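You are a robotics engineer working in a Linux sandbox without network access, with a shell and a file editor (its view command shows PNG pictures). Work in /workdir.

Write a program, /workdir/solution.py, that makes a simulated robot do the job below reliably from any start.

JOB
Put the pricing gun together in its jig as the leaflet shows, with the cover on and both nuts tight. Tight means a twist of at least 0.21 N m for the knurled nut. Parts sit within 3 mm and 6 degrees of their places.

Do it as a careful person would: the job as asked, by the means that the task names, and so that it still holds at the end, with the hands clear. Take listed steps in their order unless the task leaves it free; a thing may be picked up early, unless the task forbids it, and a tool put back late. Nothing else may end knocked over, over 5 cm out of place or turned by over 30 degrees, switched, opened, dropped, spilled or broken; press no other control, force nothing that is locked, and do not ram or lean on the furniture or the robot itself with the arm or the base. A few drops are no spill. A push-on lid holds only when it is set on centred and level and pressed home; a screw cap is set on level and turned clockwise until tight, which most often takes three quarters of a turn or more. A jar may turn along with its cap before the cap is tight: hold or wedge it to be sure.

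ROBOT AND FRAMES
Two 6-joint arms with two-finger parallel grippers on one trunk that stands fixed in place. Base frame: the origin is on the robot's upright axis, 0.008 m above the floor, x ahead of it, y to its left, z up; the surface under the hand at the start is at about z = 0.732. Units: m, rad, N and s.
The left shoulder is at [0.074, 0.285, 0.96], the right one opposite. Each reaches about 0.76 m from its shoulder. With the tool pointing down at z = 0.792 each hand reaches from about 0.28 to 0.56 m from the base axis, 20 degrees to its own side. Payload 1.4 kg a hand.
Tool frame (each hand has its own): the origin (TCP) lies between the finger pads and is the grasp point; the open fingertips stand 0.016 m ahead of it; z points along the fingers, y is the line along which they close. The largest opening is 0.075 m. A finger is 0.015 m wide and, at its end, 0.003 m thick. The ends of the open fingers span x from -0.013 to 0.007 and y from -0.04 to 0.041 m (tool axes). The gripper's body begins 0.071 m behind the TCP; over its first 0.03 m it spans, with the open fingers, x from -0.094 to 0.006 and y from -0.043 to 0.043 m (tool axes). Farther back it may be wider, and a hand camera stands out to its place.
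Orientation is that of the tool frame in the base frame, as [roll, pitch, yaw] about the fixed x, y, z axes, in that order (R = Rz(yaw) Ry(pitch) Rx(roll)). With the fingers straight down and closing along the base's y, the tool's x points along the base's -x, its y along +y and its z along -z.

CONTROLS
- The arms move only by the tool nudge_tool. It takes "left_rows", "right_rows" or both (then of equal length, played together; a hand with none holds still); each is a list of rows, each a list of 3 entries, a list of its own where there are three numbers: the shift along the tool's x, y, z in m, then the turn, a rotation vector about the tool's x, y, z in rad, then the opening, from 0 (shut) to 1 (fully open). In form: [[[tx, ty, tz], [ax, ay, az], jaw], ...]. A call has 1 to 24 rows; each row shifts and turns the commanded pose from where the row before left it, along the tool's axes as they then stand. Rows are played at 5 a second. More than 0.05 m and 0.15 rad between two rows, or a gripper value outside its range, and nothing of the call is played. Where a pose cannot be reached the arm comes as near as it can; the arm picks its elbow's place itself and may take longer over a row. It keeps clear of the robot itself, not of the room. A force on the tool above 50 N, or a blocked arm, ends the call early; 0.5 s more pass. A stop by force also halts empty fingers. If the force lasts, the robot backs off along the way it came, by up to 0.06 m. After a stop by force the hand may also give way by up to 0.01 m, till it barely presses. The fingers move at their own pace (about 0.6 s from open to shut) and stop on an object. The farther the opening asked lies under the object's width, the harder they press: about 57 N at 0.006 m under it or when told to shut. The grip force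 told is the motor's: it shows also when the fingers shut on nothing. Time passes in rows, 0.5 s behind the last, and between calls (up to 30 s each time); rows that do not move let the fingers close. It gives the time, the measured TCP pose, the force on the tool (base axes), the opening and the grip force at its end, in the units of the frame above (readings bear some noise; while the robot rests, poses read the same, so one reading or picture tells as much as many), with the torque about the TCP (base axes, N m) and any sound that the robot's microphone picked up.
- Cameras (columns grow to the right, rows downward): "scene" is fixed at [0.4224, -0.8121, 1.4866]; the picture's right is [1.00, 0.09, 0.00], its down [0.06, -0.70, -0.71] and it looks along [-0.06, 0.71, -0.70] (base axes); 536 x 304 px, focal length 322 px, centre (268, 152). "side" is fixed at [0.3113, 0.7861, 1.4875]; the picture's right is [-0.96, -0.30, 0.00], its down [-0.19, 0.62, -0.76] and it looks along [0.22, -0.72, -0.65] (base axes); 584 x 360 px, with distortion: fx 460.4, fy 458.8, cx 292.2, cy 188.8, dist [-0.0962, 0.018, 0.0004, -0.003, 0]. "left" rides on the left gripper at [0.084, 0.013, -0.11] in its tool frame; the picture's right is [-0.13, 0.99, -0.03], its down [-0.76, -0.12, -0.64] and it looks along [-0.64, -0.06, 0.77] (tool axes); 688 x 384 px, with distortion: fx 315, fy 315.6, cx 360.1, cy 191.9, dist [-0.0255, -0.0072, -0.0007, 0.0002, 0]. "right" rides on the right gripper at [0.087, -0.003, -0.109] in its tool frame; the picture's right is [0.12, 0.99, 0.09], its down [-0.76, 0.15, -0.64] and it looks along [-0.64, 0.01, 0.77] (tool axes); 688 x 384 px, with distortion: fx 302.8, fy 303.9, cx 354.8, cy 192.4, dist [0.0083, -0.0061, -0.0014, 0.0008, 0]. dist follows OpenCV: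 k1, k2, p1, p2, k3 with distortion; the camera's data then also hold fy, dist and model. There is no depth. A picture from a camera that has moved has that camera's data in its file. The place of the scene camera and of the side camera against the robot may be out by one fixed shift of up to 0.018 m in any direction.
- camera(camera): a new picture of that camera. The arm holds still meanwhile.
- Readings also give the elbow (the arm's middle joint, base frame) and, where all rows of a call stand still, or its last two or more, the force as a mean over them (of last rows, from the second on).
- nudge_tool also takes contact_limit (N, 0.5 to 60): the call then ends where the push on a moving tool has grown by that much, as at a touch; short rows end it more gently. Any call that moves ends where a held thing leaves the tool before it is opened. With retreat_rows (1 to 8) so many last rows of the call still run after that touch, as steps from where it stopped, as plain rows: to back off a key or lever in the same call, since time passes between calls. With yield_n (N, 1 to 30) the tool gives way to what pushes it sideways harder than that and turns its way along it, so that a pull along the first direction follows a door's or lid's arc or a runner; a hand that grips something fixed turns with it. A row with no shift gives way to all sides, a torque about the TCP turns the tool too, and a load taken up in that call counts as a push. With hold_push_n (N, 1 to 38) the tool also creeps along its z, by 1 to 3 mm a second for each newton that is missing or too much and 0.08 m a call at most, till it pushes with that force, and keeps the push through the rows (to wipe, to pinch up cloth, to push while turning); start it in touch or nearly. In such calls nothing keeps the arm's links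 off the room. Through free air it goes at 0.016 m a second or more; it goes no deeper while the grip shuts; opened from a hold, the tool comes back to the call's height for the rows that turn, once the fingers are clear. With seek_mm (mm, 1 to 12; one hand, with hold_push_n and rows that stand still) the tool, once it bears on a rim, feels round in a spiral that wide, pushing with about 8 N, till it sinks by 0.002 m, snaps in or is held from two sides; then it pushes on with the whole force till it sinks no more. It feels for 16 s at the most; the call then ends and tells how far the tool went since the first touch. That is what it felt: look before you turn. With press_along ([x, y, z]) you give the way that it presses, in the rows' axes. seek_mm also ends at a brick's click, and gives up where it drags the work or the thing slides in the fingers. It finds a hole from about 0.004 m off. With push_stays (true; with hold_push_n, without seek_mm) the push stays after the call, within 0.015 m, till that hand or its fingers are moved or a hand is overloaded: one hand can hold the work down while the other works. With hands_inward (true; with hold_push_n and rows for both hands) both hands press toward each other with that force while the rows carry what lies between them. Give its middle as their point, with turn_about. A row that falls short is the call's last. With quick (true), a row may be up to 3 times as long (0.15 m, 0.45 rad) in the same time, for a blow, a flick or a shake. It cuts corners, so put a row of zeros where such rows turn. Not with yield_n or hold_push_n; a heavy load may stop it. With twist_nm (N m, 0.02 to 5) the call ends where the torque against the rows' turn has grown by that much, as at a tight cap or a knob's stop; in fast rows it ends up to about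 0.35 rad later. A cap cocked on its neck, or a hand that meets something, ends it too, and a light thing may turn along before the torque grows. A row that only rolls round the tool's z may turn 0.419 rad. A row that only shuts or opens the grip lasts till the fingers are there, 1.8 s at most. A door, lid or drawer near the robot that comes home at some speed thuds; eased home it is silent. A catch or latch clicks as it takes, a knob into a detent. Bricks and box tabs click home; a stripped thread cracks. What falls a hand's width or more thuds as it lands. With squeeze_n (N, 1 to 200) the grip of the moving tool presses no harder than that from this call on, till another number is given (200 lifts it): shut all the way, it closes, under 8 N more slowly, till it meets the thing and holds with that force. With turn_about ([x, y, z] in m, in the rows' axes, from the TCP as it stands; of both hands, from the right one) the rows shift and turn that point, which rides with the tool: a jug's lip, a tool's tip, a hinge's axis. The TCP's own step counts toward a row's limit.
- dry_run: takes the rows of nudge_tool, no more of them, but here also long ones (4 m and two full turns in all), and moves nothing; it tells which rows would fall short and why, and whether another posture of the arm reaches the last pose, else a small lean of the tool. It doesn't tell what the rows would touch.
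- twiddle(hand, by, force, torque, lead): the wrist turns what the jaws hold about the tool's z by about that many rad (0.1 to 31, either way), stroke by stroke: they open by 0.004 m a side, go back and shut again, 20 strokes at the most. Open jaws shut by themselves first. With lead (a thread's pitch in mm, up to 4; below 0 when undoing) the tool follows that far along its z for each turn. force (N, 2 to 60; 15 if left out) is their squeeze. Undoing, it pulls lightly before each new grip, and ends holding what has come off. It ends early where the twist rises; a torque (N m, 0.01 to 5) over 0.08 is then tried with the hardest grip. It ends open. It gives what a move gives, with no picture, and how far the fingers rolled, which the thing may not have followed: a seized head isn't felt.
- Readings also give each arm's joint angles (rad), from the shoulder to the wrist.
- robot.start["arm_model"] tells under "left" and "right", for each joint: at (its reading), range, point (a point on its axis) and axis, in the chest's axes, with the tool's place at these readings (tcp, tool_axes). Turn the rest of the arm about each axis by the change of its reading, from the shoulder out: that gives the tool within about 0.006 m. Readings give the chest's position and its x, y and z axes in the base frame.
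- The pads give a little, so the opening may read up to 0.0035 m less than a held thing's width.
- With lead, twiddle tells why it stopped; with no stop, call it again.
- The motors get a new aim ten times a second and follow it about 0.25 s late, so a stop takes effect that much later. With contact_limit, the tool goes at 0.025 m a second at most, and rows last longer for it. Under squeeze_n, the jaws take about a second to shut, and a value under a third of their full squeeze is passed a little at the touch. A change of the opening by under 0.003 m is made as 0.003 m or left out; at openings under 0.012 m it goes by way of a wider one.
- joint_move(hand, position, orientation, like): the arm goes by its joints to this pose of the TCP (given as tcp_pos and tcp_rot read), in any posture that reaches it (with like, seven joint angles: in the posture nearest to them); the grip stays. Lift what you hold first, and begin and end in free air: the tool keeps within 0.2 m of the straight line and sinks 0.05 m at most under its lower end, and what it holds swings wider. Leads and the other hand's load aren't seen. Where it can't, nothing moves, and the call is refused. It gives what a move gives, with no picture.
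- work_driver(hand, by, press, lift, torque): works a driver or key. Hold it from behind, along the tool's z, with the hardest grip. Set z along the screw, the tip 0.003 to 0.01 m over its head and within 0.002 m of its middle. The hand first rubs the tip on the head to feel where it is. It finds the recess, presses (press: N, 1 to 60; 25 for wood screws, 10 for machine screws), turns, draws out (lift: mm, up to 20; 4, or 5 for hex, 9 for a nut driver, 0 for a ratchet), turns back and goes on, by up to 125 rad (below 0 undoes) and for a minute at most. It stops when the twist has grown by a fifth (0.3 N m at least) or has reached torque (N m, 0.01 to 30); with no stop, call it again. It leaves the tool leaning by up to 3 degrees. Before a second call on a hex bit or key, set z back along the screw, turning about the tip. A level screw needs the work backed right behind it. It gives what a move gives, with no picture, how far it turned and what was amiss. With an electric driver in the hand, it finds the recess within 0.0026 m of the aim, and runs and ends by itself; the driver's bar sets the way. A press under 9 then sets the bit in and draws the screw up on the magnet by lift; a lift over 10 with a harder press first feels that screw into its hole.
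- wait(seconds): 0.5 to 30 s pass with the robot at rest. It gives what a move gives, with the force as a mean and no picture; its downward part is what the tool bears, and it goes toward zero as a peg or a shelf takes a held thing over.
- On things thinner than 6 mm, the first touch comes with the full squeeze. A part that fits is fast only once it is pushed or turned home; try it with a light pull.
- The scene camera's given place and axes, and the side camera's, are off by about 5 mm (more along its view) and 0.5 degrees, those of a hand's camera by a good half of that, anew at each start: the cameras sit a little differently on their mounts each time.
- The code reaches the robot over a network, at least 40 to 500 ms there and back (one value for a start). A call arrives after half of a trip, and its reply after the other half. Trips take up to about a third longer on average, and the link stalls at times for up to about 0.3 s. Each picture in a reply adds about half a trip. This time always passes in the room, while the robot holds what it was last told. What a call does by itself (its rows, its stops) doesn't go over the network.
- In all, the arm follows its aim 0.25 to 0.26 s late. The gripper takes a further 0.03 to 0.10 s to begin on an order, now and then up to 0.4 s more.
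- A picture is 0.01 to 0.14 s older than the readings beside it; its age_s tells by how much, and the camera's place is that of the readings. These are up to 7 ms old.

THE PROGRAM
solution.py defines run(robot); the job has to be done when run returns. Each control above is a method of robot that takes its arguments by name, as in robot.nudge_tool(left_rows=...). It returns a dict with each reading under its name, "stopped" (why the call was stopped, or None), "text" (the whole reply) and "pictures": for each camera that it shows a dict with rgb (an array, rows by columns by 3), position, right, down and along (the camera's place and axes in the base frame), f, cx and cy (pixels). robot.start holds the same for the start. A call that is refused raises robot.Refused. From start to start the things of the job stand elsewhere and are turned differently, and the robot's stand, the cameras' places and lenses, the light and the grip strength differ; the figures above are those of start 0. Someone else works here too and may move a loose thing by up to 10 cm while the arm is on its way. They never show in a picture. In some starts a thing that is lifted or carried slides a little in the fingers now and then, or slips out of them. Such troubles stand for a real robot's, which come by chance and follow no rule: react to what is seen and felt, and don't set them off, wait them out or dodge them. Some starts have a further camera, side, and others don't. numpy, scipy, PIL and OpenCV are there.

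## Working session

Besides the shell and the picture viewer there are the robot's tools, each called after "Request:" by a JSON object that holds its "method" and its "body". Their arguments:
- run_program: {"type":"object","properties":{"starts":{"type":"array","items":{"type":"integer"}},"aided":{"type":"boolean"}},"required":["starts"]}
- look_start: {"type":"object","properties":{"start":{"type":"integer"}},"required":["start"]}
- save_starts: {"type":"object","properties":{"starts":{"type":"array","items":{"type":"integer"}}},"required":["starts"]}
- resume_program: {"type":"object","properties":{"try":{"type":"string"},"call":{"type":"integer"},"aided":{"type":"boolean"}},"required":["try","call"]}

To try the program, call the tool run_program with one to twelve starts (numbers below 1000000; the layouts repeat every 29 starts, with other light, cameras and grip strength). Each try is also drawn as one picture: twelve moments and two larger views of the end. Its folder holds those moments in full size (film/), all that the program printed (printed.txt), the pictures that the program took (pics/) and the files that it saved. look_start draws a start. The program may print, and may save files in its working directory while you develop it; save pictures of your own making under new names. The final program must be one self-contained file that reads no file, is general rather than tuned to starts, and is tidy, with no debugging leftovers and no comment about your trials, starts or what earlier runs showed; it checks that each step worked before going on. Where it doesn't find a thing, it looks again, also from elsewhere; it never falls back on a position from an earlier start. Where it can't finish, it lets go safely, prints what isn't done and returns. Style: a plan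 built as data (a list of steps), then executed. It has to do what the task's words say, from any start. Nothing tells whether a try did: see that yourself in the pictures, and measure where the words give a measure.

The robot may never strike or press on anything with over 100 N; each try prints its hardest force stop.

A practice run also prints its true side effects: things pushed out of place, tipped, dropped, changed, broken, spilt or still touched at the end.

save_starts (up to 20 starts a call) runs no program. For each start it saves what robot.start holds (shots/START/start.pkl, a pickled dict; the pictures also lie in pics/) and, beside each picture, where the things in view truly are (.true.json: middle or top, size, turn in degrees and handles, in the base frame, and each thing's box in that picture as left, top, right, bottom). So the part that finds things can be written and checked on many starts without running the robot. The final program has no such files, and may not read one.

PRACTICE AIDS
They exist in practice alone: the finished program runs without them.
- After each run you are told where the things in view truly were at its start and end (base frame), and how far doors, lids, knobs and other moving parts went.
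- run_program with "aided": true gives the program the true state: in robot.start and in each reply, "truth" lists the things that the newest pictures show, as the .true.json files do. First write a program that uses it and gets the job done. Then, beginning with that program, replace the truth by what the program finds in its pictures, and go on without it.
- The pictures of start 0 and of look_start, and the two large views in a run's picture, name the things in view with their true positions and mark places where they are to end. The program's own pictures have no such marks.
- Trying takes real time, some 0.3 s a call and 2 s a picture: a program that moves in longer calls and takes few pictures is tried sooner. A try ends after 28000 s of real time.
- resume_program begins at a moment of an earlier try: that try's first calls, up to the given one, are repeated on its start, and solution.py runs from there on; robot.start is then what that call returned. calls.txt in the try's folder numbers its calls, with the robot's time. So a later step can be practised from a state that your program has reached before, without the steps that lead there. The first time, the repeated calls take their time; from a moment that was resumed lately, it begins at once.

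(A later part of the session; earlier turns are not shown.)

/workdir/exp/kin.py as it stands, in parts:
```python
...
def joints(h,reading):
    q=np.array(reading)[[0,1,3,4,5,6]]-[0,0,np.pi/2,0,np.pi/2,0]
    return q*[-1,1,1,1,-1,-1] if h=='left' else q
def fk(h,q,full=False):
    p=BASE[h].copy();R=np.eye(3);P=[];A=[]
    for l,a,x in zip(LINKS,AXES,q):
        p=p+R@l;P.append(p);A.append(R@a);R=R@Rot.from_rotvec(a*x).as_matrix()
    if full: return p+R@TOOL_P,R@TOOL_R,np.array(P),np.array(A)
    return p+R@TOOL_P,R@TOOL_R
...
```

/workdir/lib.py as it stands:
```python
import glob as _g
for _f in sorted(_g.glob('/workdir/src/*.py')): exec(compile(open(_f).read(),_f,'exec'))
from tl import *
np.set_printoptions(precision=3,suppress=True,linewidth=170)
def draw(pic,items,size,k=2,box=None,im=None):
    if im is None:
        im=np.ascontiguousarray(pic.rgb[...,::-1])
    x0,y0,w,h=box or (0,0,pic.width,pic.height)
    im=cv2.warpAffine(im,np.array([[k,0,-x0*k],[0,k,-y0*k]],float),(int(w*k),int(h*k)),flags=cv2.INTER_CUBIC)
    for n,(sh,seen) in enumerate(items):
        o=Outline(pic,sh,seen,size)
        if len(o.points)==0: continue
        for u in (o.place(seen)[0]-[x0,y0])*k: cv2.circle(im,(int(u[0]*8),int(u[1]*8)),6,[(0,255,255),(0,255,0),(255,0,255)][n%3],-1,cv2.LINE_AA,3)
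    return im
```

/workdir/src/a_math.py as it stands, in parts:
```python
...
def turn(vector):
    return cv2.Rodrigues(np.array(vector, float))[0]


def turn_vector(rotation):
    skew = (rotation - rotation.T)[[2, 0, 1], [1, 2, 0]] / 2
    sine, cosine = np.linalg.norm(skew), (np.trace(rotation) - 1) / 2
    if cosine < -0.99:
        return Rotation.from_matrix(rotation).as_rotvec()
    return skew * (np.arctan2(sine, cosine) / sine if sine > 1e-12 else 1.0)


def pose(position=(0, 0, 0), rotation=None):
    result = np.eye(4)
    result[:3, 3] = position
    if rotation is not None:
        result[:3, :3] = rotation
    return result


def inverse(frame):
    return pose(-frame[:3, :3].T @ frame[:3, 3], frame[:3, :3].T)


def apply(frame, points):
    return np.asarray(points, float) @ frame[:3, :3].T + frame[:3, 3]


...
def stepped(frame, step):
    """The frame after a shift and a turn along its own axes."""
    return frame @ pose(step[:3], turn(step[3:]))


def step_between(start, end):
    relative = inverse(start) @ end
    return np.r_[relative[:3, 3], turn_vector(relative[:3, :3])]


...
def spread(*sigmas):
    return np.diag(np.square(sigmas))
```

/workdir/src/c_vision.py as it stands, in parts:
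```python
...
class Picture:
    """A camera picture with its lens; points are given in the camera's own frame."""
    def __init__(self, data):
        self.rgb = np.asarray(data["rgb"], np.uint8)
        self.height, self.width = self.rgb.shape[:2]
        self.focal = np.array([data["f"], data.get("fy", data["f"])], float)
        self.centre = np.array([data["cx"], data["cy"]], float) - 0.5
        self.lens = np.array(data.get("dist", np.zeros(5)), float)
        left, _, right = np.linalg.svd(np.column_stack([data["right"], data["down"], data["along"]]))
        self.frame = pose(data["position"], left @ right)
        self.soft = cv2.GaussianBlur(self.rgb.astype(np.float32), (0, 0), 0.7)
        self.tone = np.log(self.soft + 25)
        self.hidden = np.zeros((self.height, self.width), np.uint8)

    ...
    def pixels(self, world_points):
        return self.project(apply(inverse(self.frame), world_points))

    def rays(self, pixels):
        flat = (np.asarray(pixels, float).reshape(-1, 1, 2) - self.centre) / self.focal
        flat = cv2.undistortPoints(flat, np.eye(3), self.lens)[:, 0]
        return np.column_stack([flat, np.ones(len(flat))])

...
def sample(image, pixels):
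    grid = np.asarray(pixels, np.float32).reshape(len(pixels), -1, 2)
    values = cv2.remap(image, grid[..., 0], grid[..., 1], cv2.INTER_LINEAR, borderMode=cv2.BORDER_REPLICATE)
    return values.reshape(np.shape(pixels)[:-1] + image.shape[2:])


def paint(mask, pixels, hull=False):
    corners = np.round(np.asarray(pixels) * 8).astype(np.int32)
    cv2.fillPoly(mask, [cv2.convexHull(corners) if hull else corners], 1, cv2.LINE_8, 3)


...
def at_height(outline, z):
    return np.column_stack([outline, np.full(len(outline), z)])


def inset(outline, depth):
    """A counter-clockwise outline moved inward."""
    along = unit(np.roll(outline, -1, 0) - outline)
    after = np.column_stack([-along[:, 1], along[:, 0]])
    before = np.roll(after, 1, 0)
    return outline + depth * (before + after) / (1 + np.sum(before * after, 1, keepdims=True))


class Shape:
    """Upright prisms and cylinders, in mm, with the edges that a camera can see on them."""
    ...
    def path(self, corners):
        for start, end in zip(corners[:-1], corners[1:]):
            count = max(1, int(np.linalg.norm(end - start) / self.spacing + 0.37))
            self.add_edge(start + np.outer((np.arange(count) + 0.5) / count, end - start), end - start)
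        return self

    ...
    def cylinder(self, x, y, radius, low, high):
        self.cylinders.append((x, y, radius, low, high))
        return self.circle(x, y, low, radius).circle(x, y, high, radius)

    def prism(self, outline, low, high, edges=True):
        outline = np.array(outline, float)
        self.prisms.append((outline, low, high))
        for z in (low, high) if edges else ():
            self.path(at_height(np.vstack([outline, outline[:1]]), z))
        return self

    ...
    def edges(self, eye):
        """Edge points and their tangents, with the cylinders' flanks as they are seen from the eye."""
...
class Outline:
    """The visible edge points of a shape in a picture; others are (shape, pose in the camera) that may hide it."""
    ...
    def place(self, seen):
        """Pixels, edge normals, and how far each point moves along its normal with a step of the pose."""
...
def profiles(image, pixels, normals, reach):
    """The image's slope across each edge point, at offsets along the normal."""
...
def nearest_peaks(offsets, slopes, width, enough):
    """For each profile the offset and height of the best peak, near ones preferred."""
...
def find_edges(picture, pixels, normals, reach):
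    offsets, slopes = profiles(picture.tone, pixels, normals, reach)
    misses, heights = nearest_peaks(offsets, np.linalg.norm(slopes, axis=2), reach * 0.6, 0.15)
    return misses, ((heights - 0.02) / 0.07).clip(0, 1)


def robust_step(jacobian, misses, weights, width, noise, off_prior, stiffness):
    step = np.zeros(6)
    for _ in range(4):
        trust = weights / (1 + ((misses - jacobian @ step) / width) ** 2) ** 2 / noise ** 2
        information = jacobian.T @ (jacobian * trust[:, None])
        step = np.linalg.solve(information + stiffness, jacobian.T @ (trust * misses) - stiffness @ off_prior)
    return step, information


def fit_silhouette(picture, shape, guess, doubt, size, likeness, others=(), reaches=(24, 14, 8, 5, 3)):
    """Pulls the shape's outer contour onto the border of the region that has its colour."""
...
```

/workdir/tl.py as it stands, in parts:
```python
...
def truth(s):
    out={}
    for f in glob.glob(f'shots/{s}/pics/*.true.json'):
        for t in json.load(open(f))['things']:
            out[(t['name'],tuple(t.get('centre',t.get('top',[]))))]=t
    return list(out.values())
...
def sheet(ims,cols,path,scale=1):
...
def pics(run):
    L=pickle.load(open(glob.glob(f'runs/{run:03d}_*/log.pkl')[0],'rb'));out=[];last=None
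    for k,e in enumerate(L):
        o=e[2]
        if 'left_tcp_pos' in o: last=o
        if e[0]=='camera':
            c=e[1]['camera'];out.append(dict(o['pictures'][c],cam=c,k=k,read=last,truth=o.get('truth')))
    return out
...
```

View /workdir/v/a.png

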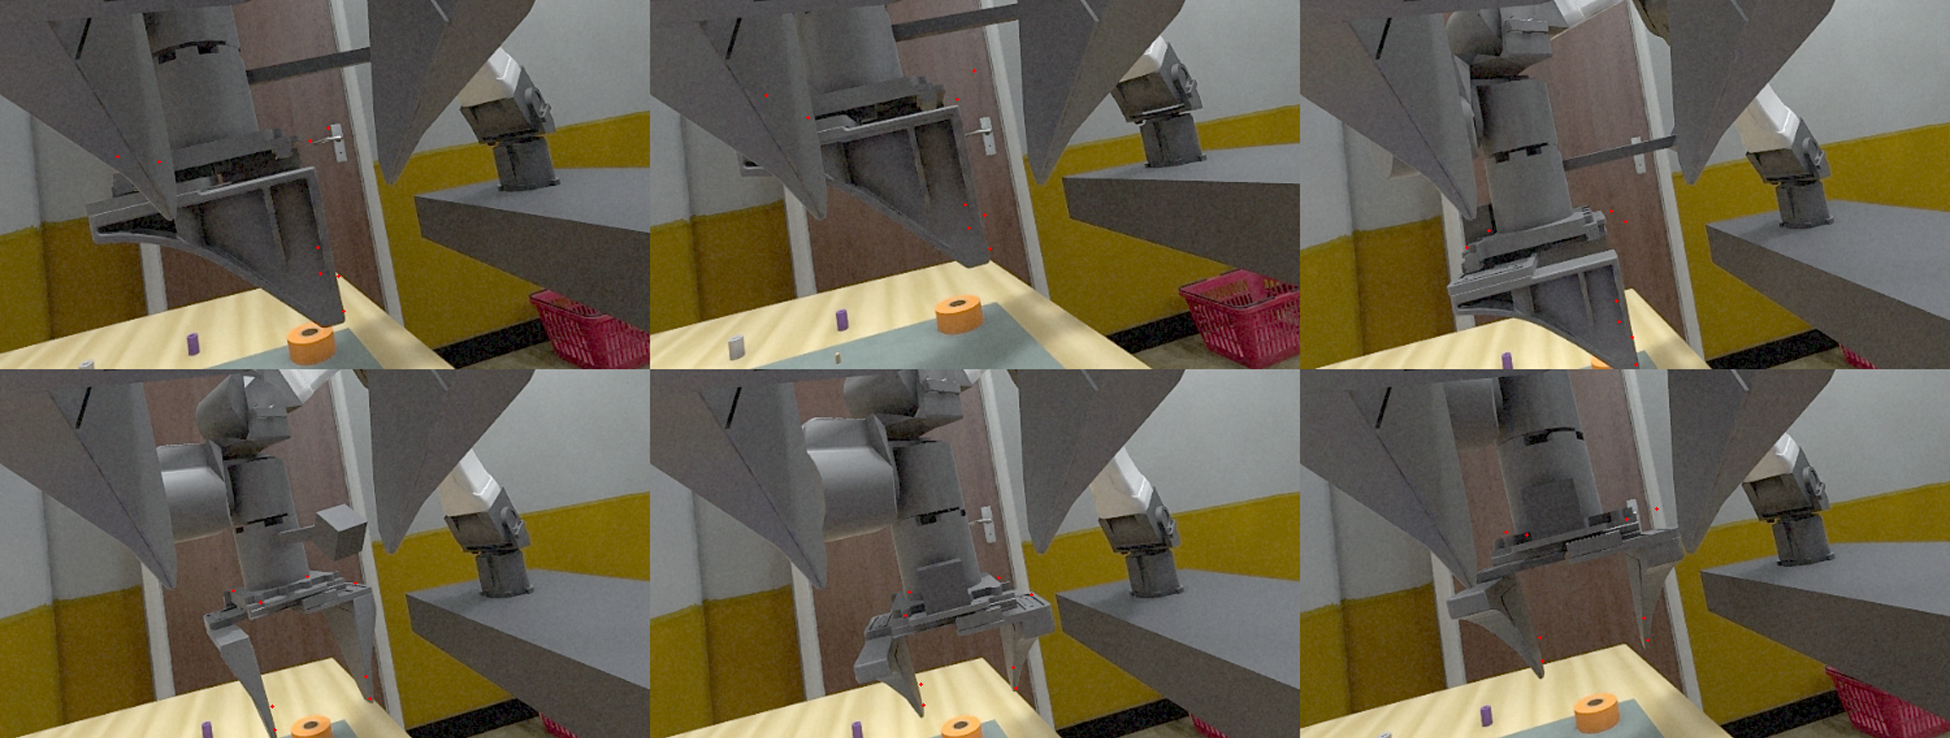

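```bash
cd /workdir && python3 -c "
from lib import *
P=pics(5)
def bp(i,pts,ax,val,off):
    p=P[i];pic=Picture(p);h=p['cam'];r=p['read']
    T=pose(r[h+'_tcp_pos'],Rotation.from_euler('xyz',r[h+'_tcp_rot']).as_matrix());C=inverse(T)@pic.frame
    d=pic.rays((np.array(pts)-[0,off])/3.5+[100,130])@C[:3,:3].T;o=C[:3,3]*1e3
    X=o+d*((val-o[ax])/d[:,ax:ax+1]);X[:,1]=abs(X[:,1])-r[h+'_opening']*500;print(X.round(1).tolist())
bp(25,[(598,1013),(612,1013),(520,1130),(215,1470),(160,1580),(380,1555),(420,1465)],0,6,889)
bp(25,[(1178,940),(1190,942),(1295,1065),(1620,1325),(1748,1510),(1395,1365),(940,1530)],0,6,889)
bp(25,[(612,1013),(633,1065),(645,1300),(660,1680),(420,1465)],1,-37.5,889)
bp(25,[(1178,940),(1175,1000),(1215,1260),(1258,1490),(1395,1365)],1,37.5,889)
bp(22,[(742,63),(758,66),(655,180),(375,410),(270,590),(580,460),(985,630)],0,6,0)
bp(22,[(1075,117),(1090,117),(1145,255),(1375,590),(1393,665),(1168,625),(1148,545)],0,6,0)
bp(22,[(758,66),(757,120),(720,320),(668,570)],1,-22.5,0)
bp(22,[(1075,117),(1058,185),(1030,430),(1010,735)],1,22.5,0)
"
```

```text
[[6.0, -2.1, 11.0], [6.0, -4.1, 10.6], [6.0, 3.0, -11.8], [6.0, 20.7, -54.9], [6.0, 20.8, -65.2], [6.0, 1.8, -64.5], [6.0, 1.0, -56.3]]
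[[6.0, 3.7, 11.1], [6.0, 5.1, 10.3], [6.0, 10.4, -16.5], [6.0, 26.0, -54.7], [6.0, 26.6, -71.6], [6.0, 6.9, -56.1], [6.0, -31.3, -66.6]]
[[-1.0, -0.0, 21.3], [-11.1, -0.0, 22.1], [-32.7, -0.0, -5.5], [-61.6, -0.0, -46.6], [7.6, -0.0, -57.4]]
[[16.3, -0.0, -4.7], [7.7, -0.0, -4.2], [-11.7, -0.0, -27.6], [-23.8, -0.0, -49.0], [23.1, -0.0, -67.9]]
[[6.0, 3.3, 14.8], [6.0, 1.0, 14.7], [6.0, 8.1, -12.9], [6.0, 23.6, -51.0], [6.0, 23.4, -68.9], [6.0, 4.2, -52.9], [6.0, -12.4, -63.1]]
[[6.0, -1.7, 14.4], [6.0, 0.4, 14.9], [6.0, 5.6, -12.6], [6.0, 22.5, -53.7], [6.0, 22.2, -60.7], [6.0, 3.1, -60.2], [6.0, 2.1, -52.6]]
[[10.2, -0.1, 8.2], [0.6, -0.1, 9.6], [-16.3, -0.1, -12.6], [-31.3, -0.1, -40.4]]
[[0.3, -0.1, 23.0], [-11.1, -0.1, 21.1], [-33.0, -0.1, -8.9], [-46.8, -0.1, -46.5]]
```

```bash
cd /workdir && cat > exp/ba.py <<'E'
import sys; sys.path.insert(0,'.')
from lib import *
def tool_of(p):
    h=p['cam'];r=p['read']
    return pose(r[h+'_tcp_pos'],Rotation.from_euler('xyz',r[h+'_tcp_rot']).as_matrix())
def mk(p):
    pic=Picture(p);T=tool_of(p);w=p['read'][p['cam']+'_opening']*500
    for s in(-1,1):
        for part in ([(6,0,16),(6,2.5,16),(-4,0,16),(6,7,-13),(6,1,-13),(-27,1,-13)],[(6,7,-13),(6,1,-13),(-27,1,-13),(6,24,-53),(6,24,-70),(-55,3,-45),(-55,3,-70),(-30,24,-70)]):
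            X=np.array(part,float);X[:,1]=s*(X[:,1]+w);paint(pic.hidden,pic.pixels(apply(T,X*MM)),True)
    paint(pic.hidden,pic.pixels(apply(T,np.array([(x,y,z) for x in(6,-60) for y in(-50,50) for z in(-60,-100)])*MM)),True)
    pic.hidden=cv2.dilate(pic.hidden,cv2.getStructuringElement(cv2.MORPH_ELLIPSE,(29,29)))
    return pic
def bundle(build,par,views,size,iters,sig,reach=2,free_pose=True):
    """views: list of dict(pic,seen,prior,doubt,group?)"""
    par=np.array(par,float);par0=par.copy();n=len(par)
    for it in range(iters):
        sh=build(par);shs=[build(par+1e-5*np.eye(n)[i]) for i in range(n)]
        H=np.diag(1/np.square(sig*np.ones(n)));g=-H@(par-par0);back=[]
        for v in views:
            o=Outline(v['pic'],sh,v['seen'],size)
            if len(o.points)<8: continue
            px,nr,J=o.place(v['seen']);m,w=find_edges(v['pic'],px,nr,reach)
            eye=inverse(v['seen'])[:3,3]/size
            Jp=np.column_stack([np.sum((s.edges(eye)[0][o.index]*size-o.points)*J[:,:3],1)*1e5 for s in shs])
            w=w/(1+(m/(0.4*reach))**2)**2/0.64
            S=np.linalg.inv(v['doubt'])
            A=J.T@(J*w[:,None])+S;Bm=J.T@(Jp*w[:,None]);a=J.T@(w*m)-S@step_between(v['prior'],v['seen'])
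            H+=Jp.T@(Jp*w[:,None])-Bm.T@np.linalg.solve(A,Bm);g+=Jp.T@(w*m)-Bm.T@np.linalg.solve(A,a)
            back.append((v,A,Bm,a));v['sup']=np.mean(np.abs(m)<0.7);v['med']=np.median(np.abs(m))
        d=np.linalg.solve(H,g);par+=d
        for v,A,Bm,a in back: v['seen']=stepped(v['seen'],np.linalg.solve(A,a-Bm@d))
    return par,np.sqrt(np.diag(np.linalg.inv(H)))
def blueness(pic):
    r,g,b=np.moveaxis(pic.soft,2,0);return ((b-r)/(b+r+20)*3).clip(0,1).astype(np.float32)
def cam_doubt(seen,t,r):
    J=np.column_stack([step_between(seen,stepped(np.eye(4),e*1e-6)@seen)*1e6 for e in np.eye(6)])
    return J@spread(t,t,t,r,r,r)@J.T
E
cat > exp/ba_shell.py <<'E'
from ba import *
px=np.array([(733,597),(585,680),(400,757),(205,745),(148,695),(106,575),(108,408),(180,252),(335,148),(540,75),(680,64),(795,110),(872,175),(1330,192),(1384,245),(1368,335),(1310,372),(838,362),(790,405)],float)
O=((px-[750,450])/[5,-5])[::-1]
pins=(np.array([(270,380),(272,472),(232,630),(422,612),(412,268),(558,512),(658,522),(642,265),(475,415),(1205,305)],float)-[750,450])/[5,-5]
eye=np.array([-10,-75]);pins=eye+(pins-eye)*1.04
N=len(O)
def build(p):
    O=p[:2*N].reshape(-1,2);pins=p[2*N:2*N+20].reshape(-1,2);wall,th,fl,pr,ph,hr,hh,br,bh,sr,sh=p[2*N+20:]
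    I=inset(O,th);s=Shape(3.0)
    s.prism(O,0,fl,edges=False).path(at_height(np.vstack([O,O[:1]]),0)).path(at_height(O[[-1,0]],fl))
    s.prism(np.vstack([O,I[::-1]]),fl,wall,edges=False).path(at_height(O,wall)).path(at_height(I,wall)).path(at_height(I,fl))
    for x,y in pins[:7]: s.cylinder(x,y,pr,fl,ph)
    s.cylinder(*pins[7],hr,fl,hh)
    for x,y in pins[8:]: s.cylinder(x,y,br,fl,bh).cylinder(x,y,sr,bh,sh)
    return s
par=np.r_[O.ravel(),pins.ravel(),10,2.4,2.4,2.2,17,8,15,4.5,24,2.5,37]
if __name__=='__main__':
    W=pose([0.483,-0.083,0.741],turn([0,0,-92*DEG]))
    P=pics(5);P=[P[i] for i in list(range(16))+[25,26,27,28,29,35]]+pics(4)[5:11]
    views=[]
    for p in P:
        pic=mk(p);seen=inverse(pic.frame)@W;views.append(dict(pic=pic,seen=seen,prior=seen,doubt=cam_doubt(seen,0.006,0.04),p=p))
    for rnd in range(3):
        sh=build(par)
        for v in views:
            v['seen']=fit_silhouette(v['pic'],sh,v['prior'],v['doubt'],MM,blueness(v['pic']))
        par,sg=bundle(build,par,views,MM,3,3.0,reach=4 if rnd==0 else 3)
        par,sg=bundle(build,par,views,MM,3,3.0,reach=2)
        print(np.array([v['med'] for v in views]).round(2))
    print(par.round(2).tolist(),sg.max())
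    pickle.dump((par,[(v['p']['cam'],v['p']['read'],v['pic'].frame,v['seen']) for v in views]),open('v/shell_ba.pkl','wb'))
    sh=build(par)
    sheet([draw(views[i]['pic'],[(sh,views[i]['seen'])],MM,3.5,(130,0,500,200)) for i in (3,14)],1,'v/a.png')
E
time python3 exp/ba_shell.py
```

```text
[0.25 0.29 0.23 0.21 0.26 0.23 0.39 0.36 0.25 0.32 0.26 0.25 0.2  0.27 0.24 0.45 0.37 0.36 0.34 0.37 0.51 0.34 0.24 0.25 0.25 0.25 0.26 0.28]
[0.25 0.28 0.19 0.19 0.22 0.17 0.21 0.2  0.23 0.27 0.22 0.22 0.17 0.22 0.19 0.33 0.35 0.36 0.36 0.38 0.41 0.35 0.25 0.24 0.23 0.24 0.22 0.24]
[0.25 0.26 0.19 0.19 0.21 0.17 0.22 0.19 0.23 0.28 0.2  0.22 0.2  0.22 0.19 0.29 0.36 0.34 0.36 0.39 0.35 0.34 0.25 0.23 0.22 0.24 0.22 0.23]
[5.81, 2.29, 15.96, 10.27, 107.96, 8.86, 119.56, 16.86, 121.34, 34.07, 111.68, 43.64, 21.44, 47.12, 4.13, 60.46, -17.17, 68.13, -40.09, 67.02, -84.26, 54.39, -116.8, 31.33, -132.17, 0.57, -133.03, -33.23, -124.39, -57.09, -112.7, -66.76, -74.38, -68.7, -39.52, -54.68, -6.86, -38.7, -102.17, 10.09, -102.12, -9.06, -110.62, -41.73, -70.34, -37.79, -72.52, 33.17, -41.65, -16.59, -20.56, -18.44, -24.59, 33.3, -59.01, 2.5, 90.56, 26.06, 10.1, 3.0, 3.27, 2.26, 20.01, 7.97, 19.08, 4.08, 24.79, 1.54, 37.71] 0.9463461503349875
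real	0m21.417s
user	0m37.134s
sys	0m0.247s
```

View /workdir/v/a.png

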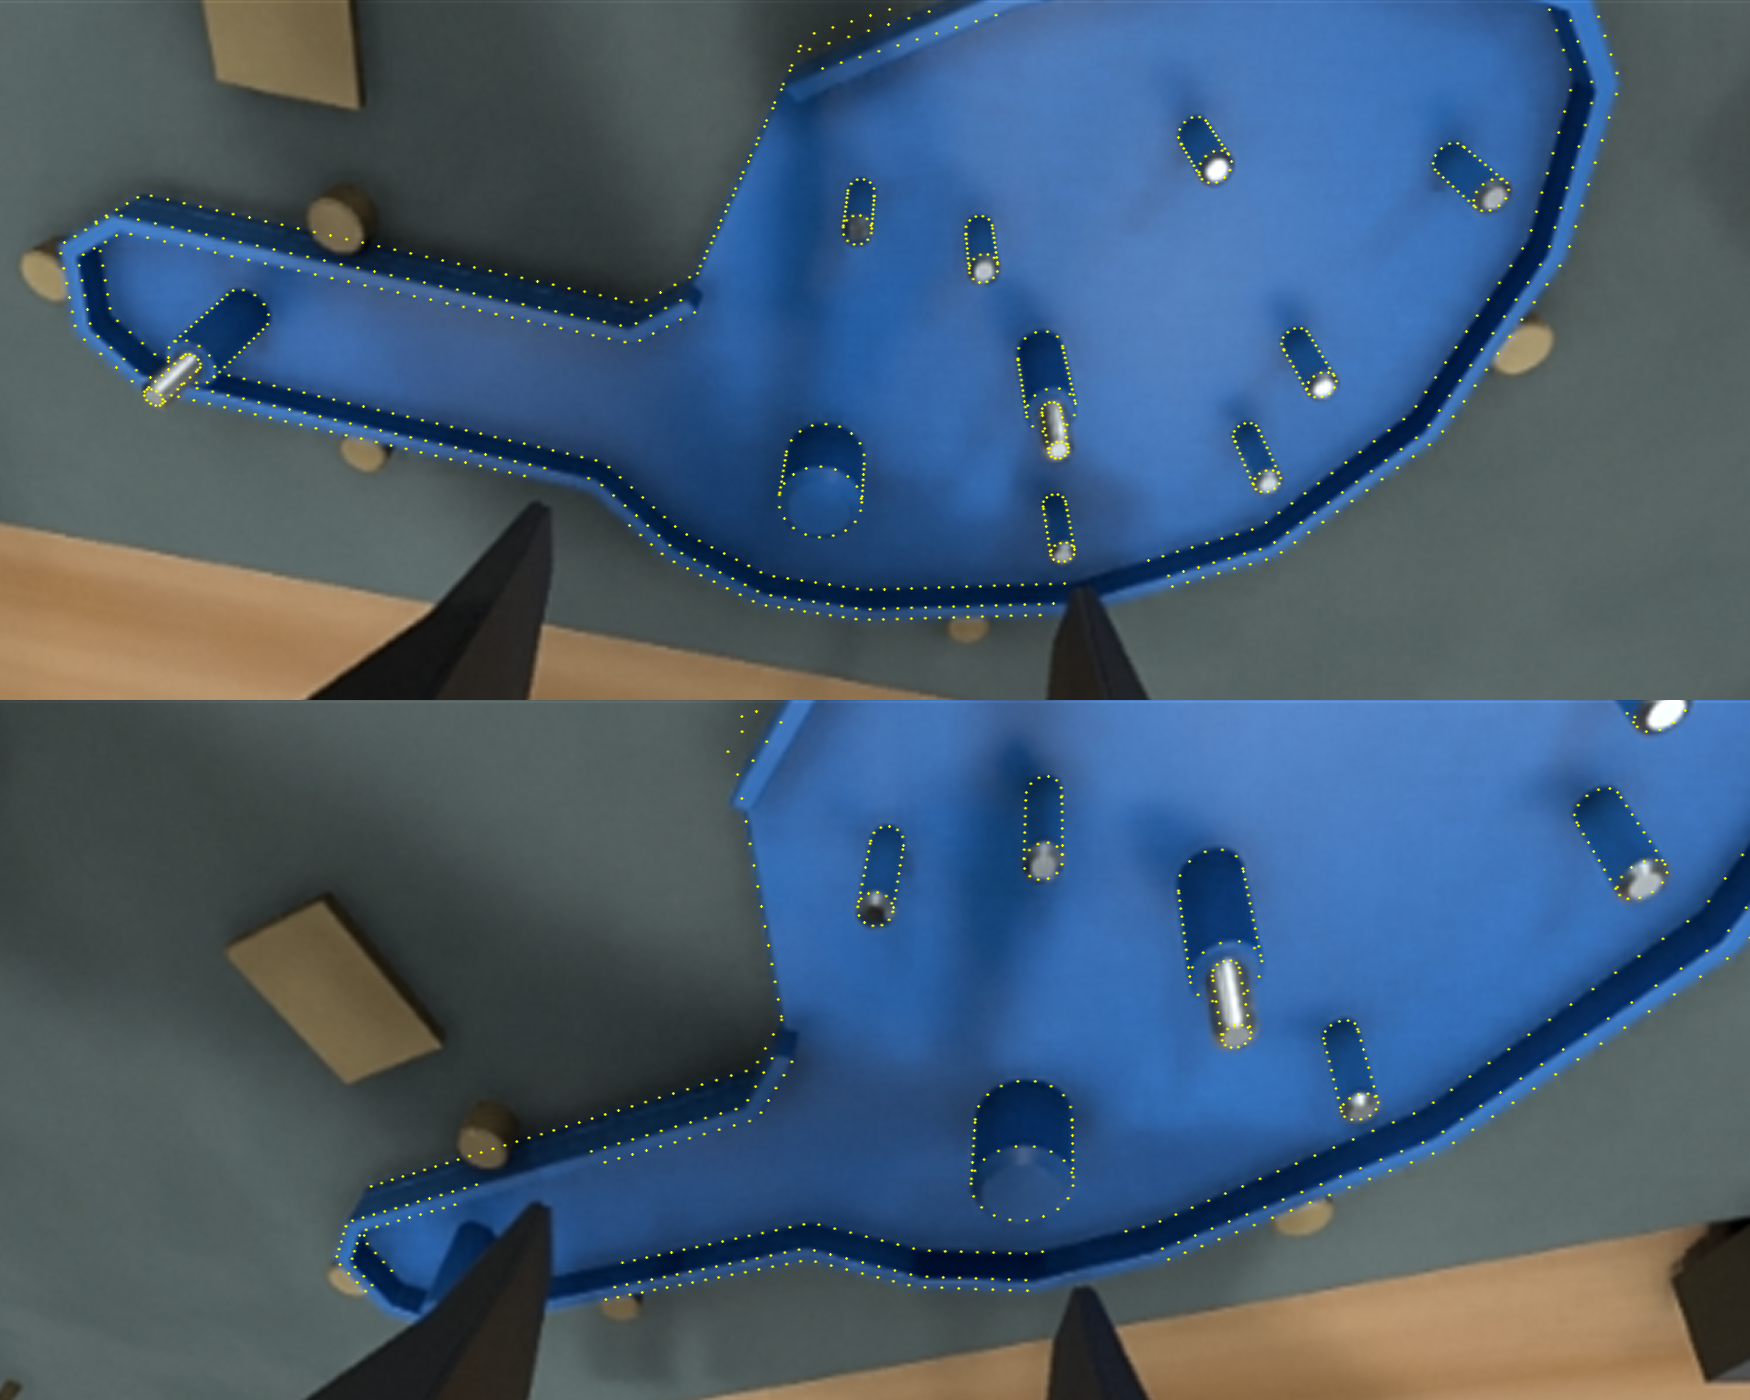

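```bash
cd /workdir && export OMP_NUM_THREADS=1 OPENBLAS_NUM_THREADS=1; python3 -c "
from lib import *
import collections
D=collections.defaultdict(list);E=[]
for s in range(29):
    T={t['name']:t for t in truth(s)}
    if 'pricing gun parts board' not in T or 'pricing gun shell' not in T: continue
    b=T['pricing gun parts board'];k=b['size'][0]/0.674
    for n,t in T.items():
        if 'size' in t: D[n].append(np.array(t['size'])/k*1e3)
    sh=T['pricing gun shell']
    E.append(np.r_[turn([0,0,-b['yaw']*DEG])@(np.array(b['centre'])-sh['centre'])*1e3/k,sh['yaw']-b['yaw'],(sh['foot_top_z'][0]-b['foot_top_z'][0])*1e3/k,k])
for n,l in D.items(): print(n,np.mean(l,0),np.std(l,0))
print(np.mean(E,0),np.std(E,0))
"
cat > exp/ba_shell2.py <<'E'
from ba_shell import *
par,V=pickle.load(open('v/shell_ba.pkl','rb'))
par[2*N-2:2*N]=(-5.5,-34.5);par[-2]=2.5
P=pics(5);P=[P[i] for i in list(range(16))+[25,26,27,28,29,35]]+pics(4)[5:11]
views=[dict(pic=mk(p),seen=v[3],prior=v[3],doubt=cam_doubt(v[3],0.006,0.04),p=p) for p,v in zip(P,V)]
sig=np.full(len(par),3.);sig[-2]=1e-3
for rnd in range(3):
    par,sg=bundle(build,par,views,MM,3,sig,reach=3 if rnd==0 else 2 if rnd==1 else 1.5)
    X=par[:2*N+20].reshape(-1,2)
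    d=X[2]-X[1]+X[5]-X[6];a=np.arctan2(d[1],d[0]);R=turn([0,0,-a]);X=X@R[:2,:2].T
    lo,hi=X[:N].min(0),X[:N].max(0);c=(lo+hi)/2;k=255.2/(hi-lo)[0];print(a/DEG,hi-lo,k)
    par[:2*N+20]=(X-c).ravel();par*=k
    for v in views:
        s=v['seen']@pose((0,0,0),R.T)@pose(np.r_[c,0]*MM);s[:3,3]*=k;v['seen']=v['prior']=s
    print(np.array([v['med'] for v in views]).round(2))
print(par[:2*N].reshape(-1,2).round(2).tolist());print(par[2*N:2*N+20].reshape(-1,2).round(2).tolist());print(par[2*N+20:].round(2).tolist())
pickle.dump((par,[(v['p']['cam'],v['p']['read'],v['pic'].frame,v['seen']) for v in views]),open('v/shell_ba2.pkl','wb'))
W=pose([0.483,-0.083,0.741],turn([0,0,-92*DEG]))
for v in views:
    T=tool_of(v['p']);Tt=W@inverse(v['seen'])@inverse(v['pic'].frame)@T
    print(v['p']['cam'],(Tt[:3,3]-T[:3,3]).round(4)*1e3,(turn_vector(Tt[:3,:3]@T[:3,:3].T)/DEG).round(2))
E
python3 exp/ba_shell2.py
```

```text
price label roll [48.23  46.97  21.148] [0.262 0.322 0.304]
guide roller [15.357 15.357 21.148] [0.267 0.267 0.304]
feed wheel [30.932 30.932 21.148] [0.244 0.244 0.304]
ink roller [13.166 13.166 21.148] [0.255 0.255 0.304]
print head [28.917 34.743 21.148] [0.238 0.311 0.304]
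trigger lever [150.119  28.306  21.148] [0.312 0.321 0.304]
pricing gun cover [255.107 136.67   18.309] [0.328 0.316 0.278]
knurled nut [23.987 23.987 13.342] [0.254 0.254 0.272]
pricing gun parts board [674.    317.796  17.337] [0.    0.348 0.271]
pricing gun shell [255.107 136.67   38.518] [0.328 0.316 0.313]
spray bottle [112.942  59.015 274.723] [2.544 1.329 6.189]
pen pot [80.537 80.537 98.658] [1.688 1.688 2.068]
pricing gun leaflet [412.873 189.315 260.74 ] [19.376  8.921 11.955]
[ -1.28  -61.564 -19.316   0.      8.63    0.993] [0.361 0.303 0.388 0.    0.431 0.021]
-1.593563512884835 [256.957 140.765] 0.9931623141721848
[0.26 0.25 0.21 0.21 0.23 0.18 0.17 0.17 0.22 0.28 0.21 0.18 0.19 0.2  0.2  0.33 0.36 0.37 0.34 0.4  0.38 0.35 0.26 0.23 0.24 0.25 0.19 0.26]
0.000924067053193095 [256.908 140.714] 0.9933515515801442
[0.24 0.25 0.21 0.2  0.21 0.16 0.18 0.17 0.22 0.27 0.22 0.19 0.19 0.2  0.19 0.3  0.36 0.35 0.35 0.39 0.38 0.35 0.24 0.23 0.24 0.24 0.18 0.23]
0.0038554171273442617 [256.093 140.235] 0.9965130185394272
[0.23 0.24 0.2  0.2  0.2  0.15 0.17 0.17 0.22 0.27 0.2  0.17 0.18 0.2  0.19 0.29 0.34 0.34 0.36 0.38 0.35 0.35 0.23 0.22 0.22 0.23 0.18 0.23]
[[11.76, 4.04], [21.82, 12.39], [114.79, 13.47], [126.26, 21.84], [127.6, 39.27], [117.57, 48.66], [26.33, 49.75], [8.48, 62.73], [-13.16, 69.87], [-36.39, 68.14], [-80.66, 54.19], [-112.9, 29.98], [-127.6, -1.53], [-127.51, -35.71], [-118.1, -59.58], [-106.0, -69.02], [-67.24, -69.87], [-28.44, -53.01], [1.6, -32.85]]
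[[-97.52, 8.94], [-96.95, -10.4], [-104.65, -43.67], [-64.03, -38.55], [-68.2, 33.09], [-35.62, -16.33], [-14.25, -17.61], [-19.76, 34.54], [-53.69, 2.53], [96.8, 30.44]]
[10.23, 2.99, 3.31, 2.29, 20.18, 8.04, 19.22, 4.12, 25.04, 2.46, 36.85]
right [-2.  -6.5  2.7] [0.94 2.66 2.49]
right [-3.  -8.2 -0.2] [0.66 2.72 2.56]
right [-4.8 -4.7 -1.3] [0.59 2.65 3.  ]
right [-4.5 -5.9  0.7] [0.8  2.75 2.4 ]
right [ -3.5 -11.3  -2.3] [0.45 2.74 2.65]
right [ -1.9 -13.3  -1.8] [0.66 2.77 2.39]
right [  0.  -12.9  -1.9] [0.6  3.22 1.87]
right [  0.4 -13.1  -2.5] [0.33 3.35 1.8 ]
right [  2.1 -10.5  -1.1] [0.89 3.24 2.09]
right [ 2.1 -7.3  0.2] [1.71 2.84 2.28]
right [-0.8 -2.2  0.6] [1.52 2.47 2.78]
right [2.8 0.9 1.6] [1.82 2.7  2.63]
right [5.4 0.3 3.3] [1.94 2.08 2.37]
right [ 2.1 -3.2  3.1] [0.75 2.91 2.09]
right [-1.4 -4.9 -0.9] [0.69 2.9  2.27]
right [-3.6 -9.1 -4.4] [0.22 2.52 3.11]
left [-3.5 -1.2 -3.2] [ 3.15 -0.73 -2.42]
left [ 0.9  0.5 -5. ] [ 3.83 -1.   -1.92]
left [-0.2 -0.4 -4.9] [ 3.82 -1.04 -2.16]
left [-0.2 -0.5 -6. ] [ 3.36 -2.31 -2.16]
left [-0.3  0.7 -4.9] [ 4.08 -0.16 -1.97]
left [ 1.  -5.3 -3. ] [ 2.66 -1.46 -2.72]
right [ 0.4 -7.8  3.4] [1.27 2.36 2.03]
right [-1.  -8.2  2.6] [1.07 2.53 1.99]
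right [-3.7 -5.4  2.6] [0.97 2.46 2.3 ]
right [-7.  -9.2 -0.4] [1.01 2.81 1.87]
right [ 2.5 -6.4  2.5] [0.61 3.22 2.  ]
right [ 1.6 -4.1  4.3] [1.51 2.02 2.21]
```

```bash
cd /workdir && export OMP_NUM_THREADS=1 OPENBLAS_NUM_THREADS=1; python3 - <<'E'
import re
s=open('src/c_vision.py').read()
s=s.replace("        self.tone = np.log(self.soft + 25)\n","        self.level = cv2.GaussianBlur(self.soft.mean(2), (0, 0), 2.0) + 25\n")
s=s.replace("""    offsets, slopes = profiles(picture.tone, pixels, normals, reach)
    misses, heights = nearest_peaks(offsets, np.linalg.norm(slopes, axis=2), reach * 0.6, 0.15)
""","""    offsets, slopes = profiles(picture.soft, pixels, normals, reach)
    contrast = np.linalg.norm(slopes, axis=2) / sample(picture.level, pixels)[:, None]
    misses, heights = nearest_peaks(offsets, contrast, reach * 0.6, 0.15)
""")
open('src/c_vision.py','w').write(s)
s=open('exp/ba_shell2.py').read()
s=s.replace("d=X[2]-X[1]+X[5]-X[6];a=np.arctan2(d[1],d[0]);","d=X[N]-X[N+1];a=np.arctan2(d[1],d[0])-np.pi/2;").replace("    print(v['p']['cam'],(Tt","    0 and print(v['p']['cam'],(Tt").replace("255.2","255.1").replace("range(3):","range(4):")
open('exp/ba_shell2.py','w').write(s)
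E
python3 exp/ba_shell2.py; cat > exp/kfit.py <<'E'
from ba import *
from kin import *
from scipy.optimize import least_squares
par,V=pickle.load(open('v/shell_ba2.pkl','rb'))
def grav(h,q):
    p,R,P,A=fk(h,q,True)
    pts=[(P[1]+P[2])/2,(P[2]+P[3])/2,P[3],P[4],p-R[:,2]*0.1-R[:,0]*0.044];m=[1.2,1.0,0.4,0.4,0.7];first=[1,2,2,3,5]
    return np.array([sum(mm*9.8*np.cross(x-P[j],-UP)@A[j] for x,mm,f in zip(pts,m,first) if f>=j) for j in range(6)])
def res(x,use,show=False):
    W=pose(np.array([0.483,-0.083,0.741])+x[:3],turn([0,0,-92*DEG+x[3]]));out=[x[:4]/[.002,.002,.001,.02]]
    for i,h in enumerate(HANDS):
        y=x[4+18*i:22+18*i];out.append(y/np.r_[[.04]*6,[.003]*3,[.005]*3,[use]*6])
    for h,r,F,seen in V:
        y=x[4+18*HANDS.index(h):][:18];q=joints(h,r[h+'_joint angles'])
        T=pose(r[h+'_tcp_pos'],Rotation.from_euler('xyz',r[h+'_tcp_rot']).as_matrix())
        Tt=pose(*fk(h,q+y[:6]+y[12:]*grav(h,q)))@inverse(pose(*fk(h,q)))@T
        M=stepped(inverse(T)@F,y[6:12]);Tm=W@inverse(seen)@inverse(M)
        e=np.r_[Tm[:3,3]-Tt[:3,3],turn_vector(Tm[:3,:3]@Tt[:3,:3].T)]
        if show:
            p,R,P,A=fk(h,q,True);J=np.vstack([np.cross(A,p-P).T,A.T])
            print(h,(e[:3]*1e3).round(1),(e[3:]/DEG).round(2),(np.linalg.solve(J,e)/DEG).round(2))
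        out.append(e/[.001,.001,.001,.004,.004,.004])
    return np.concatenate(out)
for use in (1e-6,0.01):
    s=least_squares(res,np.zeros(40),args=(use,),x_scale=1e-3);print(s.cost,s.x[:3]*1e3,s.x[3]/DEG)
    for i in range(2): y=s.x[4+18*i:];print(y[:6]/DEG,y[6:9]*1e3,y[9:12]/DEG,y[12:18]/DEG)
res(s.x,use,True)
E
python3 exp/kfit.py
```

```text
0.2154302639754739 [258.054 138.199] 0.9885521684322471
[0.16 0.17 0.16 0.17 0.16 0.14 0.16 0.17 0.19 0.23 0.17 0.12 0.18 0.14 0.15 0.24 0.26 0.27 0.26 0.28 0.29 0.23 0.2  0.16 0.16 0.17 0.16 0.19]
0.016520470031700478 [256.178 137.181] 0.995790961957378
[0.16 0.17 0.15 0.16 0.14 0.14 0.16 0.17 0.19 0.21 0.16 0.13 0.18 0.14 0.13 0.23 0.26 0.25 0.24 0.27 0.28 0.23 0.18 0.15 0.16 0.17 0.14 0.18]
-0.019445825317852133 [255.454 136.817] 0.9986157726882564
[0.16 0.17 0.15 0.16 0.14 0.13 0.15 0.17 0.19 0.2  0.16 0.13 0.18 0.14 0.13 0.23 0.26 0.25 0.25 0.28 0.27 0.21 0.18 0.15 0.15 0.16 0.15 0.17]
-0.010939776167142434 [255.413 136.804] 0.998775287496418
[0.16 0.17 0.15 0.16 0.14 0.13 0.15 0.17 0.19 0.21 0.16 0.13 0.19 0.14 0.13 0.23 0.26 0.26 0.25 0.28 0.28 0.23 0.18 0.15 0.14 0.16 0.15 0.17]
[[11.57, 2.6], [21.89, 10.59], [114.18, 8.73], [125.67, 16.56], [127.55, 33.75], [118.0, 43.26], [27.5, 47.12], [10.04, 60.66], [-11.12, 68.32], [-34.15, 67.3], [-78.35, 54.87], [-111.09, 31.83], [-126.54, 1.1], [-127.55, -32.67], [-118.99, -56.58], [-107.35, -66.29], [-68.98, -68.32], [-30.26, -52.87], [0.2, -33.84]]
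[[-96.67, 10.68], [-96.67, -8.56], [-105.37, -41.28], [-64.89, -37.47], [-66.83, 33.75], [-36.01, -16.3], [-14.84, -18.22], [-18.69, 33.71], [-53.36, 2.97], [96.88, 26.02]]
[10.7, 2.77, 3.4, 2.35, 20.5, 8.06, 19.69, 4.2, 25.34, 2.45, 36.74]
67.20418654345488 [-3.708  0.492 -0.416] -0.5990073292225718
[-1.016  0.436  0.067  0.262 -2.39   4.286] [-2.106 -0.133  1.884] [ 0.382 -0.172  0.012] [ 0.  0. -0.  0.  0. -0.]
[-1.206  1.214 -0.993  2.027 -2.189 -0.944] [ 1.531  0.128 -5.044] [-0.357  0.034  0.005] [-0.  0.  0.  0.  0.  0.]
62.21329646999463 [-4.33  -0.02  -0.111] -0.6741438410451841
[-1.093  0.378  0.524  0.274 -2.407  4.281] [-2.199 -0.346  1.979] [ 0.365 -0.183  0.004] [-0.     0.003 -0.103  0.32   0.07  -0.   ]
[-1.233 -0.27   0.012  2.093 -2.188 -0.898] [ 1.679 -0.805 -3.915] [-0.386  0.016 -0.005] [ 0.     0.098 -0.151  0.393  0.522  0.   ]
right [-0.3  1.6 -0. ] [-0.13  0.03  0.12] [ 0.24  0.25 -0.42  0.26  0.12  0.11]
right [ 0.4 -0.3 -0.6] [-0.14  0.1  -0.01] [-0.03  0.3  -0.42  0.27  0.07 -0.03]
right [-0.4  1.1  0.7] [ 0.05 -0.06  0.32] [ 0.12 -0.09  0.04 -0.05 -0.07 -0.18]
right [-0.6  0.2  0.5] [-0.03  0.03  0.07] [ 0.05 -0.17  0.22 -0.02  0.01 -0.02]
right [ 0.6 -1.3 -0.8] [-0.18  0.04 -0.05] [-0.12  0.16 -0.13  0.11  0.11 -0.1 ]
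right [ 0.8 -1.4  0.1] [-0.13 -0.01 -0.09] [-0.14  0.04 -0.12  0.16  0.1  -0.08]
right [ 0.1 -0.7 -0.3] [-0.04 -0.01 -0.22] [-0.06 -0.08  0.22 -0.13  0.03  0.16]
right [ 0.6 -0.7 -0.4] [-0.02 -0.02 -0.21] [-0.1   0.15 -0.18  0.05  0.02  0.12]
right [-0.6  0.4 -0.6] [-0.12  0.02 -0.02] [ 0.11  0.05  0.07 -0.04  0.09  0.14]
right [0.  2.3 0.2] [ 0.24 -0.2   0.15] [ 0.21 -0.12  0.13 -0.29 -0.14  0.06]
right [0.1 2.1 0.6] [0.17 0.02 0.25] [ 0.18  0.1  -0.32  0.18 -0.18 -0.04]
right [0.2 1.8 0.9] [ 0.37 -0.07  0.28] [ 0.08 -0.09 -0.03 -0.05 -0.37 -0.17]
right [-0.7  1.7  0.5] [ 0.01 -0.21  0.16] [ 0.23 -0.31  0.44 -0.34  0.01  0.07]
right [ 0.2 -0.7  0.8] [-0.15  0.04 -0.04] [-0.04  0.02 -0.26  0.33  0.12 -0.01]
right [ 0.6 -1.6  0.2] [ 0.09  0.07 -0.15] [-0.24 -0.04  0.02  0.01 -0.12 -0.08]
right [ 0.8 -1.9 -0.3] [-0.   -0.02  0.03] [-0.24 -0.06  0.21 -0.2  -0.11 -0.25]
left [-0.7 -0.8  0.8] [-0.27 -0.12  0.14] [-0.06 -0.36  0.44 -0.32  0.12 -0.23]
left [0.6 0.7 0.2] [ 0.02  0.15 -0.08] [ 0.13  0.18 -0.4   0.35  0.15  0.16]
left [-0.3 -0.6  0.2] [ 0.05  0.   -0.21] [-0.08  0.09 -0.22  0.16  0.01  0.13]
left [-0.4  0.1 -0.1] [ 0.14 -0.15 -0.17] [-0.08 -0.14  0.28 -0.14 -0.16  0.16]
left [ 0.4  0.2 -0.4] [ 0.05  0.08 -0.04] [ 0.06  0.21 -0.34  0.2   0.05  0.09]
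left [ 0.7  0.3 -0.8] [ 0.13 -0.13  0.32] [ 0.06  0.16 -0.05 -0.07 -0.18 -0.26]
right [ 1.2  0.2 -0.5] [ 0.02 -0.24 -0.16] [-0.03  0.08 -0.05 -0.25  0.09  0.13]
right [ 1.5 -0.4  0.5] [-0.01 -0.17 -0.16] [-0.11  0.35 -0.8   0.31  0.09  0.05]
right [-0.5  0.7  0.9] [-0.04 -0.15  0.16] [ 0.14 -0.42  0.59 -0.29  0.1  -0.03]
right [-3.1 -1.3 -1.3] [-0.02  0.09 -0.31] [ 0.   -7.77 16.07 -8.21 -0.02  0.32]
right [-0.4 -2.2 -0.5] [-0.17  0.27 -0.12] [-0.23  0.02  0.06  0.24  0.03 -0.11]
right [ 0.2  0.7 -0.3] [ 0.01 -0.17  0.06] [ 0.11 -0.04  0.11 -0.23  0.04  0.04]
```

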